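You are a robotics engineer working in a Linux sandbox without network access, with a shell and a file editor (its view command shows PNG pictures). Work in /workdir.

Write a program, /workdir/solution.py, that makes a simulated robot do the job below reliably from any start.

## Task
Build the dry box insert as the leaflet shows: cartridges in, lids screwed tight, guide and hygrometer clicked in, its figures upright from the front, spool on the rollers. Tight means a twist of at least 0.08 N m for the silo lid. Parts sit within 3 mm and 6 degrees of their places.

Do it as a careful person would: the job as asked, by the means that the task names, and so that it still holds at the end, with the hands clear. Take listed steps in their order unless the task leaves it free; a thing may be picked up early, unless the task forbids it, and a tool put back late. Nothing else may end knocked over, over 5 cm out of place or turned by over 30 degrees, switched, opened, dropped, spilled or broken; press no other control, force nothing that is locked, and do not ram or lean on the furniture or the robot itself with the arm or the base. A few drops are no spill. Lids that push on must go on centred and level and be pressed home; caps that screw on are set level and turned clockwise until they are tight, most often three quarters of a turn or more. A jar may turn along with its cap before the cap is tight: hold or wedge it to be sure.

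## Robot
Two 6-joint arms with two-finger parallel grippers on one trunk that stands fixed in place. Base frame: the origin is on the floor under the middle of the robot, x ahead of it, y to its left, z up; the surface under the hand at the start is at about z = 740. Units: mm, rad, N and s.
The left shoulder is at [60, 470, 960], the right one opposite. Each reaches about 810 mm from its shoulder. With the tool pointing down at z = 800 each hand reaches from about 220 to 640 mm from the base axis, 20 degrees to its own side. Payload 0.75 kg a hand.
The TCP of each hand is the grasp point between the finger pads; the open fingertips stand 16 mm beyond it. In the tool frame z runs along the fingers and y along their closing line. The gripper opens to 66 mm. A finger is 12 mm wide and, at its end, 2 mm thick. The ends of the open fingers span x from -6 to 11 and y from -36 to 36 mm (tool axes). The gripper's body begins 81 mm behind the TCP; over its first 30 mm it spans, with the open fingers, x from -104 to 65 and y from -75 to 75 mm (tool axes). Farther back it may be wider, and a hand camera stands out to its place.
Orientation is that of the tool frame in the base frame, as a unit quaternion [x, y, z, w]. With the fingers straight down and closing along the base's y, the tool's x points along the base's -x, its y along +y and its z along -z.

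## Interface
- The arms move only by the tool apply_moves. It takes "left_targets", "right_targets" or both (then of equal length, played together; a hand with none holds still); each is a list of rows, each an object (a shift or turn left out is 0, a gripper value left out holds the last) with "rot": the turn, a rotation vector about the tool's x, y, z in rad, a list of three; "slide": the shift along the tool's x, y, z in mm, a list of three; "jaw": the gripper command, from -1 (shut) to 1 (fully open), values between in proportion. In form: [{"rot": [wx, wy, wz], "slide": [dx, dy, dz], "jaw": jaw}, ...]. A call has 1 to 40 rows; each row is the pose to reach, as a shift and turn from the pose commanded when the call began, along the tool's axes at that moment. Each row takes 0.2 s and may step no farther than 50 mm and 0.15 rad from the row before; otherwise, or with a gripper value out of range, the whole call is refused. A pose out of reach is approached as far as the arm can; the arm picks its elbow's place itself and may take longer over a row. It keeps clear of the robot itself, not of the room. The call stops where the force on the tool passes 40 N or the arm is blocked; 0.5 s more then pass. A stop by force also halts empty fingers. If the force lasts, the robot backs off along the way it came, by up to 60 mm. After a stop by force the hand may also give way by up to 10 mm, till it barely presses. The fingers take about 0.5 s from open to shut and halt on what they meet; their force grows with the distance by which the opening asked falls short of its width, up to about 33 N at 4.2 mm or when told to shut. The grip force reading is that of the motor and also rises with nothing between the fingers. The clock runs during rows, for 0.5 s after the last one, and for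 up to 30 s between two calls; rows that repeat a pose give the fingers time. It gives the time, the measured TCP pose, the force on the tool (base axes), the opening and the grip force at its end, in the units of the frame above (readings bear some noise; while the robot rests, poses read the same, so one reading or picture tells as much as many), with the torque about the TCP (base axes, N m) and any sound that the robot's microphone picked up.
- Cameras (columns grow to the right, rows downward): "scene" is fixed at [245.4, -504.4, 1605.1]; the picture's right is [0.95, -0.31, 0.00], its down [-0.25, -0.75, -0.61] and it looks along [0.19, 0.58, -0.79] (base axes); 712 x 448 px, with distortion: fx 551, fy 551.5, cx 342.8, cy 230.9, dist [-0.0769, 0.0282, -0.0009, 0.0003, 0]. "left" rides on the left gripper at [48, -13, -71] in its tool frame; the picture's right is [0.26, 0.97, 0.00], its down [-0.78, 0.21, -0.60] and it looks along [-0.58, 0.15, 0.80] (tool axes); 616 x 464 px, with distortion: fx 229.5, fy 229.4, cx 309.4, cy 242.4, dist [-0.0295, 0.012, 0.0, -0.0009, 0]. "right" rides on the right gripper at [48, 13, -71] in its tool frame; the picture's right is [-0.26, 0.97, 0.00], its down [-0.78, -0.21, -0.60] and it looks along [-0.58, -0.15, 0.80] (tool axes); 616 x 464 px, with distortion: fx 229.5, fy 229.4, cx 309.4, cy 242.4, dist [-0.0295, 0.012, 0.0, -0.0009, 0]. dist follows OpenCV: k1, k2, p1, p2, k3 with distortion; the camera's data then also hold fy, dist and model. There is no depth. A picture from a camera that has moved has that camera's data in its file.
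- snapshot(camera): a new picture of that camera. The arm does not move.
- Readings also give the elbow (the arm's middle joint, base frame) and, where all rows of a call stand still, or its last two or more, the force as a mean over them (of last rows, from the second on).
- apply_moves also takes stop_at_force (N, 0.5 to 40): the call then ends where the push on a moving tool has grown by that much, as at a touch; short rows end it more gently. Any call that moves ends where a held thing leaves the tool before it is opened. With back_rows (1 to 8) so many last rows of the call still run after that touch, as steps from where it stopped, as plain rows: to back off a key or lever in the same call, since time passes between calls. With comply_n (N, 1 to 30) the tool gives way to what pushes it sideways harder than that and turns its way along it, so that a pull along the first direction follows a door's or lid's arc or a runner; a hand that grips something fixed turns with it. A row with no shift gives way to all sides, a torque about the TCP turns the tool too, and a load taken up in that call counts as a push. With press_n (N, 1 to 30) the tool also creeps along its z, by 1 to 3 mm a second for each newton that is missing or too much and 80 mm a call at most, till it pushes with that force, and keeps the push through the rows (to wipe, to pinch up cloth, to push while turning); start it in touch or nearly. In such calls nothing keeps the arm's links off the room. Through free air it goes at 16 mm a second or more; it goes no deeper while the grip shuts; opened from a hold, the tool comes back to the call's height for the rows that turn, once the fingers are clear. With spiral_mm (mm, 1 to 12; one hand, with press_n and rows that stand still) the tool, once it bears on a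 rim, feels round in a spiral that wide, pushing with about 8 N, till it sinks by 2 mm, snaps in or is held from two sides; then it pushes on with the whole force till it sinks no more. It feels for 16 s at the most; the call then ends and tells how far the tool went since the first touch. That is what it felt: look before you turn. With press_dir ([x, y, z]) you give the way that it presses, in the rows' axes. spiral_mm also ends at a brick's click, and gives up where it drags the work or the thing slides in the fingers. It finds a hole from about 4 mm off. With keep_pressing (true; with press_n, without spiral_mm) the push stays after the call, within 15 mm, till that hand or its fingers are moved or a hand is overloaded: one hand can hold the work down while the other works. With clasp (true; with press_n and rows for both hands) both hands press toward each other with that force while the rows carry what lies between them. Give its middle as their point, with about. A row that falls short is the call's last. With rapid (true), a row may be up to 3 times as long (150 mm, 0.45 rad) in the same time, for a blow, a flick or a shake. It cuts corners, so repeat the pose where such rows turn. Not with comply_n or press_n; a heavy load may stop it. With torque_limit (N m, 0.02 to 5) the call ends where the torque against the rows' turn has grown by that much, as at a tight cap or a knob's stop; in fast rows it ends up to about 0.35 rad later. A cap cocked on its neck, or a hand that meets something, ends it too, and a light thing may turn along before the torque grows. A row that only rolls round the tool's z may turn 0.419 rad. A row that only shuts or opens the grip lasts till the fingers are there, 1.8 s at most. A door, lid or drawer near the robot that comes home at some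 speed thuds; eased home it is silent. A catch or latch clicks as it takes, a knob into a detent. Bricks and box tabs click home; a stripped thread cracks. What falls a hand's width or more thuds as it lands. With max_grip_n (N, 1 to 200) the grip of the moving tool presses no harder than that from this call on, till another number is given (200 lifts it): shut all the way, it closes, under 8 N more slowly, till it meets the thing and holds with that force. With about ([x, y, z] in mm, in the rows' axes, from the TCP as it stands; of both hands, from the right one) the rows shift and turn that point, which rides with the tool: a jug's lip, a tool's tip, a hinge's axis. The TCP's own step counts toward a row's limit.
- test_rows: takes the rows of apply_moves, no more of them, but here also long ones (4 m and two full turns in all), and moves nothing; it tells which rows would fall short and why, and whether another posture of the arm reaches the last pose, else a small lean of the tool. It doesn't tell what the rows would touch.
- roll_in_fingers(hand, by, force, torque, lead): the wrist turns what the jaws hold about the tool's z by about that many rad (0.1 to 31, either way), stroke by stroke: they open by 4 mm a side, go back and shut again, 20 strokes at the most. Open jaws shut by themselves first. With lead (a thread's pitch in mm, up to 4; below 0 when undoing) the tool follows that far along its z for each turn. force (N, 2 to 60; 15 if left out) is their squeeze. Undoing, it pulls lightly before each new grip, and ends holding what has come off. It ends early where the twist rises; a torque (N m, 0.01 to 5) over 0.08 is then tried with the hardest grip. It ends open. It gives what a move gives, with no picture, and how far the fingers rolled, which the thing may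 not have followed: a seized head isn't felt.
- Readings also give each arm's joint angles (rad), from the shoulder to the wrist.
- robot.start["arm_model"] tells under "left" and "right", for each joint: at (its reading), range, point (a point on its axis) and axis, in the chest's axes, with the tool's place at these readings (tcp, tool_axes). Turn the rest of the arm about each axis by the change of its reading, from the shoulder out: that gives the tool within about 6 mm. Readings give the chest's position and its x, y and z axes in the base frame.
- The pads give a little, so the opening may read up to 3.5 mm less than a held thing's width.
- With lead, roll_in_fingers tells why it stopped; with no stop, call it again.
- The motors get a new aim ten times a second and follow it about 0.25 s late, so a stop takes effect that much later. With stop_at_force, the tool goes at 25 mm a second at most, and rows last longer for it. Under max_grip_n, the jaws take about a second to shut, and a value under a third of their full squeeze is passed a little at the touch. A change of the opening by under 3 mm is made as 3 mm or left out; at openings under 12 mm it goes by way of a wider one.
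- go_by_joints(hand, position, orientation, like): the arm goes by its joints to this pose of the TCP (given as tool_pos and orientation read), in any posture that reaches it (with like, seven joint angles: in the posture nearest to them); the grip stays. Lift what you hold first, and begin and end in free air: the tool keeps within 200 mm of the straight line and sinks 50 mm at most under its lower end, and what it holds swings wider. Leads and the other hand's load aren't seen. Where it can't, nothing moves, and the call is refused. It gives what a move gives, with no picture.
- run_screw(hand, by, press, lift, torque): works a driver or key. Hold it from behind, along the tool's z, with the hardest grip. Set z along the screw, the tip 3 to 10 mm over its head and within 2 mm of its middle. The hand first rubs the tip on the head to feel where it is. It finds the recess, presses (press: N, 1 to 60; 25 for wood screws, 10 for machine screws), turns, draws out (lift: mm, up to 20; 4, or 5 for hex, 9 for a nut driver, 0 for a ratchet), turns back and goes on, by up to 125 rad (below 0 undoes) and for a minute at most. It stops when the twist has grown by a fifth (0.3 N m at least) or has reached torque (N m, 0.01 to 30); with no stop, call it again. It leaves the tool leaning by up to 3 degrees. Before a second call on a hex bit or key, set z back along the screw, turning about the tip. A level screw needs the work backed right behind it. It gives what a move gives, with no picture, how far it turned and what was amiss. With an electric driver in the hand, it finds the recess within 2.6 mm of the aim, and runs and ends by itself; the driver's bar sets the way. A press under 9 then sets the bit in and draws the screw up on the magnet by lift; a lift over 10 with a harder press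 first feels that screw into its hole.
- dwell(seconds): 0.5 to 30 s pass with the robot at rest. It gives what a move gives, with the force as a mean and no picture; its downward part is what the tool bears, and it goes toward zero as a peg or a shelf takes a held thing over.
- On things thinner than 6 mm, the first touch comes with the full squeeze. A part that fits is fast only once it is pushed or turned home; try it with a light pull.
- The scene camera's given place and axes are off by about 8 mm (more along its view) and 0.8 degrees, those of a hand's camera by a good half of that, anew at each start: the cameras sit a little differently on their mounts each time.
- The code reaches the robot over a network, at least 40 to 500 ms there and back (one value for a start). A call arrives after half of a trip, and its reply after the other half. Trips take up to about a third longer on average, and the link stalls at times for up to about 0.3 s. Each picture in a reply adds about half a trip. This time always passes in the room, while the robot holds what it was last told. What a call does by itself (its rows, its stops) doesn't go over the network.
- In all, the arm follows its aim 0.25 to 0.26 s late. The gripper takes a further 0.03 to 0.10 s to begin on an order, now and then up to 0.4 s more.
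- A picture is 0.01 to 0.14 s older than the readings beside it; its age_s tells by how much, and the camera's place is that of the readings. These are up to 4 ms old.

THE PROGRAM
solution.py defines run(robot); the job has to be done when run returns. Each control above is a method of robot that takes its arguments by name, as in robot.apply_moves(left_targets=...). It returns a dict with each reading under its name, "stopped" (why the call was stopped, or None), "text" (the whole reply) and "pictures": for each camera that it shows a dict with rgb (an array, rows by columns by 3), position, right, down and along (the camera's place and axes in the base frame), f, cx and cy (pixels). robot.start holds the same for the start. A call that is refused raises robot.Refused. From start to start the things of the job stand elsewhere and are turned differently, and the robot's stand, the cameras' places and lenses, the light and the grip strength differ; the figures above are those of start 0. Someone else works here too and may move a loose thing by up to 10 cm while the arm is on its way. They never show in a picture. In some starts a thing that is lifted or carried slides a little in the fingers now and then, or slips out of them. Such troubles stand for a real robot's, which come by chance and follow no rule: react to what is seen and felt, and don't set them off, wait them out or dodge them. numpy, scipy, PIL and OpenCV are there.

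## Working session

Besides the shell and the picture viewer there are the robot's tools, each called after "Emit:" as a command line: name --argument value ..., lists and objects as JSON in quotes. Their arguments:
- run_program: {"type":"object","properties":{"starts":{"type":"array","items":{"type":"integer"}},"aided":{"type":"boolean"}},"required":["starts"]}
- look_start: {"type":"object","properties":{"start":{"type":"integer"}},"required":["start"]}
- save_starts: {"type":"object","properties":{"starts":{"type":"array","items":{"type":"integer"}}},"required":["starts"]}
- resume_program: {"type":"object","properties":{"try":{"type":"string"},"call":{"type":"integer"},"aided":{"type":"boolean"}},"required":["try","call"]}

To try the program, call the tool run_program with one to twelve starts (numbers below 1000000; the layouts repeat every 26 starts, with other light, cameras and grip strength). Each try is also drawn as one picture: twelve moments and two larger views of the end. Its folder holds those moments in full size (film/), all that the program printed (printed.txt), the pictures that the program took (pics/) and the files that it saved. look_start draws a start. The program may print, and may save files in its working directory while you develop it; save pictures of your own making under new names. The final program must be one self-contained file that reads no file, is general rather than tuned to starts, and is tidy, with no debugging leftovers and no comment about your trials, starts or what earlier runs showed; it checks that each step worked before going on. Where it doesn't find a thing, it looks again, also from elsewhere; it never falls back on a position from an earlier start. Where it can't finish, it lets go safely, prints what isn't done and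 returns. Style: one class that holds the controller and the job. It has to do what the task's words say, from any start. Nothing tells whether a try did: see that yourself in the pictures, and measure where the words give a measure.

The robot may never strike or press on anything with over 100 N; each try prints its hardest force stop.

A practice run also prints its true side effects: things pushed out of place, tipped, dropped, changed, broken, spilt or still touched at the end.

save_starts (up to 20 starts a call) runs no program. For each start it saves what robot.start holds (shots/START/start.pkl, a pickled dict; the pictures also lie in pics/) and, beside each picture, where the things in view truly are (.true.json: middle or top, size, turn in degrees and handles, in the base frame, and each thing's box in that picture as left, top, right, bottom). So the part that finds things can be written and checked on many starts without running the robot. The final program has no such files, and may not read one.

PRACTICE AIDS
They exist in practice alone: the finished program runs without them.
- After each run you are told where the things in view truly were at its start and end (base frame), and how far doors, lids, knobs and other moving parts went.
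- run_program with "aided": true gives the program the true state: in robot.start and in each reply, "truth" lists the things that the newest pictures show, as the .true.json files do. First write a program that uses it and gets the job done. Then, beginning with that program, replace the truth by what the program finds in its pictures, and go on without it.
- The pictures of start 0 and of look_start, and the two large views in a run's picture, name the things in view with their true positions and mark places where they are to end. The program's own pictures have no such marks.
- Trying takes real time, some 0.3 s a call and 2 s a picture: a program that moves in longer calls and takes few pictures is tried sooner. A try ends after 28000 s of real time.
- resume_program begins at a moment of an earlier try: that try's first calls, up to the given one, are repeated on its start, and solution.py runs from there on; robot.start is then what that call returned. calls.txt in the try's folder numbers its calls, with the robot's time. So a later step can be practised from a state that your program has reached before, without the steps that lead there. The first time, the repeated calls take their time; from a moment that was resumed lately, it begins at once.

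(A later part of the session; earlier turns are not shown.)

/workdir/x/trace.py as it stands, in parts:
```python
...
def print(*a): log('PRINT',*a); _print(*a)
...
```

View /workdir/v/final.png

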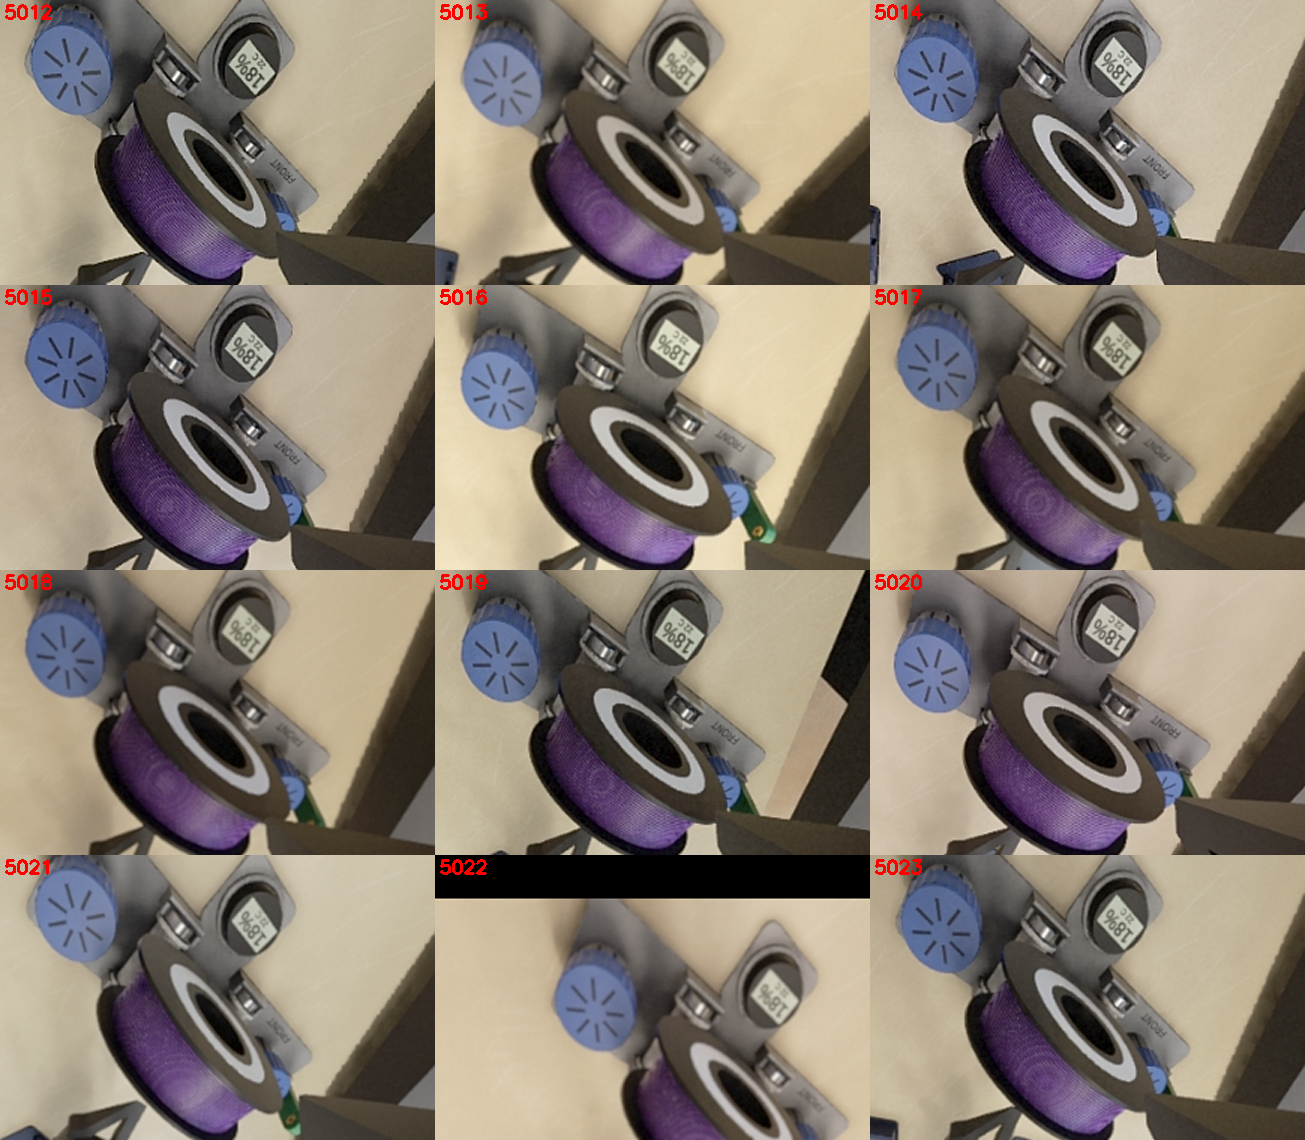

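```bash
cd /workdir && python3 - <<'E'
import numpy as np,glob,cv2
# true end listings: chassis x y yaw; then (kind, x, y, z, yaw)
T={5012:((342,-33,-29),'r 336 1 762;r 407 -38 762;s 371 -18 832;l 458 -67 790;l 285 30 790;g 244 53 786'),
5013:((353,-67,-13),'r 338 -36 762;r 417 -53 762;s 377 -45 832;l 281 -23 790;l 474 -66 790;g 235 -13 786'),
5015:((339,-25,-41),'r 340 10 762;r 402 -43 762;s 370 -18 832;l 296 48 790;l 445 -82 790;h 326 -68 755;g 261 79 786'),
5016:((330,-26,-32),'r 394 -34 762;r 326 9 762;s 360 -13 832;l 444 -66 790;l 276 40 790;g 237 65 786'),
5017:((346,-30,-26),'r 337 3 762;r 410 -32 762;s 374 -14 832;l 285 29 790;g 242 49 786'),
5018:((326,-39,-39),'r 326 -4 762;r 389 -55 762;s 357 -30 832;l 281 33 790;l 435 -92 790;h 315 -83 755;g 244 62 786'),
5019:((335,-32,-37),'r 333 3 762;r 398 -46 762;s 365 -22 832;l 444 -81 790;l 287 38 790;g 249 67 786'),
5020:((343,-62,-21),'r 332 -29 762;r 408 -58 762;s 370 -43 832;l 462 -80 790;l 278 -8 790;g 234 9 786'),
5021:((341,-33,-33),'s 371 -21 832'),
5022:((329,-17,-40),'r 329 18 762;r 391 -34 762;s 360 -9 832;l 436 -72 790;l 284 55 790;h 317 -60 755'),
5023:((336,-37,-44),'r 339 -2 762;r 397 -59 762;s 368 -30 832;l 296 38 790;l 439 -99 790;h 320 -80 755;g 262 70 786')}
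S={'r':[(40,0),(-40,0)],'l':[(99,0),(-99,0)],'h':[(0,-68)],'g':[(-146,0)],'s':[(0,0)]}
for n,((x,y,a),L) in T.items():
    a=np.radians(a); R=np.array([[np.cos(a),-np.sin(a)],[np.sin(a),np.cos(a)]]); o=np.array([x,y])+R@[18.5,27]
    print(n,' '.join('%s%.1f'%(p[0],min(np.hypot(*(R.T@(np.array(p.split()[1:3],float)-o)-s)) for s in S[p[0]])) for p in L.split(';')))
rows=[]
for n in(5014,5021,5022):
    F=sorted(glob.glob(f'runs/052_start{n}/pics/*_left.png')); row=[]
    for f in (F[-5],F[-1],sorted(glob.glob(f'runs/052_start{n}/film/*.png'))[-1]):
        im=cv2.resize(cv2.imread(f),(440,320)); im=(255*(im/255.)**.7).astype(np.uint8); cv2.putText(im,'%d %s'%(n,f.split('/')[-1]),(4,18),0,.55,(0,0,255),2); row.append(im)
    rows.append(np.hstack(row))
cv2.imwrite('v/guides.png',np.vstack(rows))
E
cat > x/stop.py <<'E'
def run(robot):
    print(robot.start['clock'], robot.start['stopped'], robot.start['left_tool_pos'], robot.start['left_ft_force'], robot.start['left_opening'])
E
sed -n 286,300p runs/052_start5020/calls.txt | tr '\n' ';'; grep -n dwell runs/052_start5020/calls.txt; sed -n 288,300p runs/052_start5013/calls.txt
```

```text
5012 r0.3 r0.8 s0.4 l0.7 l0.5 g0.7
5013 r0.2 r1.3 s0.2 l0.6 l1.2 g1.0
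5015 r0.7 r1.1 s1.4 l0.2 l0.5 h0.1 g0.5
5016 r0.1 r0.7 s0.1 l0.6 l0.4 g1.0
5017 r1.7 r0.7 s0.5 l0.7 g1.7
5018 r0.6 r0.6 s0.5 l0.7 l0.7 h0.7 g0.2
5019 r1.2 r0.4 s1.1 l1.1 l0.0 g0.8
5020 r0.6 r0.7 s0.4 l1.2 l0.5 g0.4
5021 s0.6
5022 r1.0 r0.2 s1.0 l0.4 l0.8 h0.4
5023 r0.7 r0.8 s0.4 l0.9 l0.3 h1.1 g1.4
286 576.2 s apply_moves;287 578.0 s apply_moves;288 579.6 s apply_moves;289 580.8 s apply_moves;290 580.8 s snapshot;291 581.7 s go_by_joints;292 585.7 s apply_moves;293 589.1 s apply_moves;294 590.0 s apply_moves;295 590.1 s snapshot;296 592.0 s apply_moves;297 592.0 s snapshot;298 593.7 s apply_moves;299 593.7 s snapshot;300 594.7 s apply_moves;330:330 644.5 s dwell
332:332 649.6 s dwell
334:334 653.9 s dwell
288 587.5 s apply_moves
289 588.9 s apply_moves
290 591.0 s apply_moves
291 594.4 s apply_moves
292 596.3 s apply_moves
293 598.9 s dwell
294 601.5 s apply_moves
295 604.1 s dwell
296 606.1 s apply_moves
297 608.8 s dwell
298 609.6 s go_by_joints
299 618.4 s apply_moves
300 622.0 s apply_moves
```

View /workdir/v/guides.png

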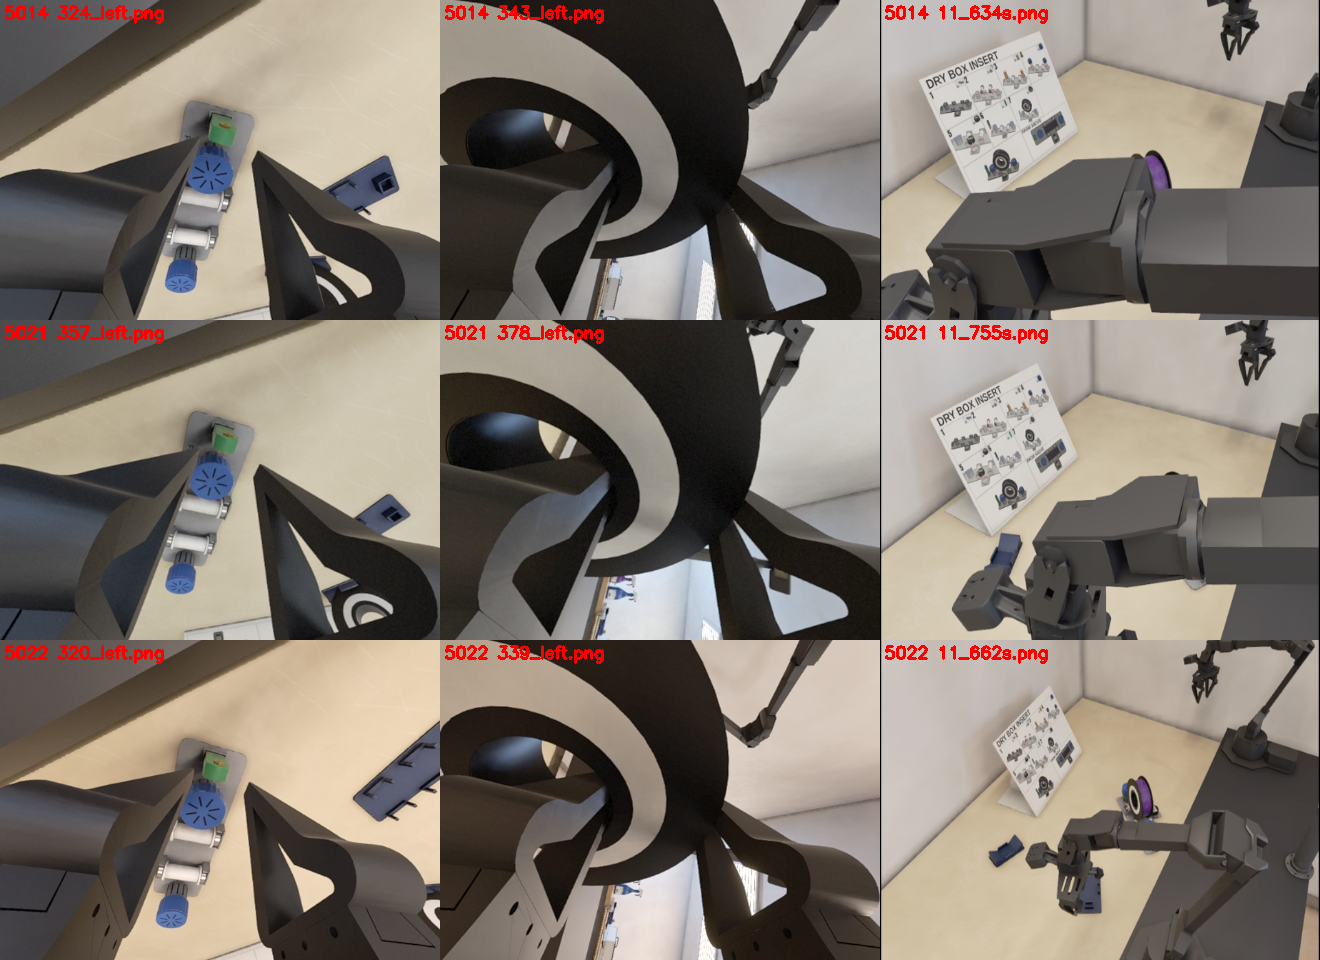

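```bash
cd /workdir && cmp solution.py solution_052.py && echo SAME && wc -l solution.py && python3 -m py_compile solution.py && echo COMPILES && grep -nE "truth|open\(|pickle|np\.load|imread|imwrite" solution.py | head
```

```text
SAME
1949 solution.py
COMPILES
```

```bash
cd /workdir && grep -niE "trial|start [0-9]|earlier run|debug|todo|xxx|batch|aided" solution.py | head; echo ---; grep -nE "^(class|def|import|from) " solution.py; echo ---; sed -n 1,30p solution.py; echo ---; ls -d *052* */052* 2>/dev/null | head -20
```

```text
1202:                for start, _, trial in sorted(starts, key=lambda one: -one[1])[:8 if fallen else 3]:
1203:                    prior = pose((*(camera @ start)[:2, 3], trial[2, 3]), trial[:3, :3])
---
8:from types import SimpleNamespace
10:import cv2
11:import numpy as np
12:from scipy.sparse import coo_matrix
13:from scipy.sparse.csgraph import dijkstra
14:from scipy.spatial import ConvexHull
15:from scipy.spatial.transform import Rotation
22:def unit(v):
27:def rot(vector):
31:def rot_vector(matrix):
35:def pose(position=(0, 0, 0), axes=None):
43:def flat(x, y, z, yaw=0.0):
47:def inverse(m):
51:def carry(m, points):
55:def nudge(step):
60:def gap(a, b):
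66:def apart(a, b):
71:def beside(a, b):
76:def pivot(point, turn):
81:def wrap(angle):
85:def heading(v):
89:def level(yaw):
93:def between(a, b):
115:def edge_rows(points, first, second, outline, crease):
121:def line(a, b, count, first, second, outline=NONE, crease=NONE):
126:def arc(centre, radius, count, up=1, out=1, outline=NONE, crease=NONE, span=(0, 360)):
132:def oblong(x0, x1, y0, y1, z, counts, out=1, outline=NONE, crease=NONE):
139:def turned(rows, place):
144:def block(xs, ys, zs):
148:def shape(edges, tubes=(), blocks=(), sides=()):
158:def edges_from(form, eye):
172:def distance_to(form, points):
182:def hidden(form, eye, points, swell=-0.3):
209:def project(view, points):
220:def sight(view, pixels):
227:def sample(image, pixels):
233:def make_view(picture):
242:def shown_edges(view, form, place, cover=(), border=3):
265:def edge_normals(view, place, points, along, high):
273:def seek_edges(view, pixels, normal, weights, reach):
291:def pixel_rates(view, place, points, normal):
299:def fit_shape(view, form, start, doubt, cover=(), reaches=(8, 6, 4, 3, 2, 2), prior=None):
326:def slide_shape(view, form, place, reach, cover=()):
345:def share_shown(view, form, place, cover=()):
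367:def chassis_shape():
400:def cartridge_shape():
406:def lid_shape():
411:def hygrometer_shape():
417:def roller_shape():
429:def spool_shape():
441:def guide_shape(foot=22.0):
461:def rest_shape():
469:def fingers_shape(opening):
482:def hand_points(opening):
514:def pointing(yaw, pitch=0.0, lean=0.0):
520:def make_arm(model, chest):
528:def forward(arm, joints):
540:def angle_about(axis, a, b):
544:def wrist_reach(arm, tool):
549:def backward(arm, tool):
569:def lag_scale(arm, tool):
574:def true_tool(arm, joints, errors):
578:def joints_for(arm, tool, errors):
585:def plate_gaps(u, v):
594:def chassis_gaps(stands, discs):
607:def stand_poses(stands):
614:def spare_reach(arm, tools):
624:def cheapest_way(start, toll, price):
691:def standing(kind, place):
697:def leaning(place):
702:def toppled(kind, place):
706:def twins(kind, place):
711:def doubt_at(place, shift, height, tilt, turn):
717:def align(kind, place, goal):
729:def grasps_from_above(point, yaws, pitches=(0, 10, 20, 30, 40), leans=(0,), pad=PAD):
734:def grasps(kind, place):
755:def squared(kind, held):
762:def grip_width(kind, held):
767:def slipped(arm):
771:def landings(kind, held, goal):
797:def from_above(view, camera, height):
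808:def paint_map(view, camera, kind):
818:def patches(view, camera, kind):
834:def chassis_guesses(view, camera):
849:def figures_up(view, place):
858:class Builder:
1948:def run(robot):
---
"""Builds the dry box insert in the leaflet's order: rollers, cartridges, lids, hygrometer, guide, spool.

The hands' cameras find the parts by their colours and place them by fitting edge models. Each picture of
the chassis also teaches a Kalman filter how far the arms are from where they read. The chassis is slid to
where both arms reach its seats; then each part is taken, put in, made fast and checked by sight.
Lengths are in mm, angles in rad unless said otherwise, and poses are 4 x 4 matrices in the base frame.
"""
from types import SimpleNamespace

import cv2
import numpy as np
from scipy.sparse import coo_matrix
from scipy.sparse.csgraph import dijkstra
from scipy.spatial import ConvexHull
from scipy.spatial.transform import Rotation

EX, EY, EZ = np.eye(3)


# ---------------------------------------------------------------- poses

def unit(v):
    v = np.asarray(v, float)
    return v / np.maximum(np.linalg.norm(v, axis=-1, keepdims=True), 1e-12)


def rot(vector):
    return cv2.Rodrigues(np.asarray(vector, float))[0]


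---
runs/052_start5012
runs/052_start5013
runs/052_start5014
runs/052_start5015
runs/052_start5016
runs/052_start5017
runs/052_start5018
runs/052_start5019
runs/052_start5020
runs/052_start5021
runs/052_start5022
runs/052_start5023
solution_052.py
```

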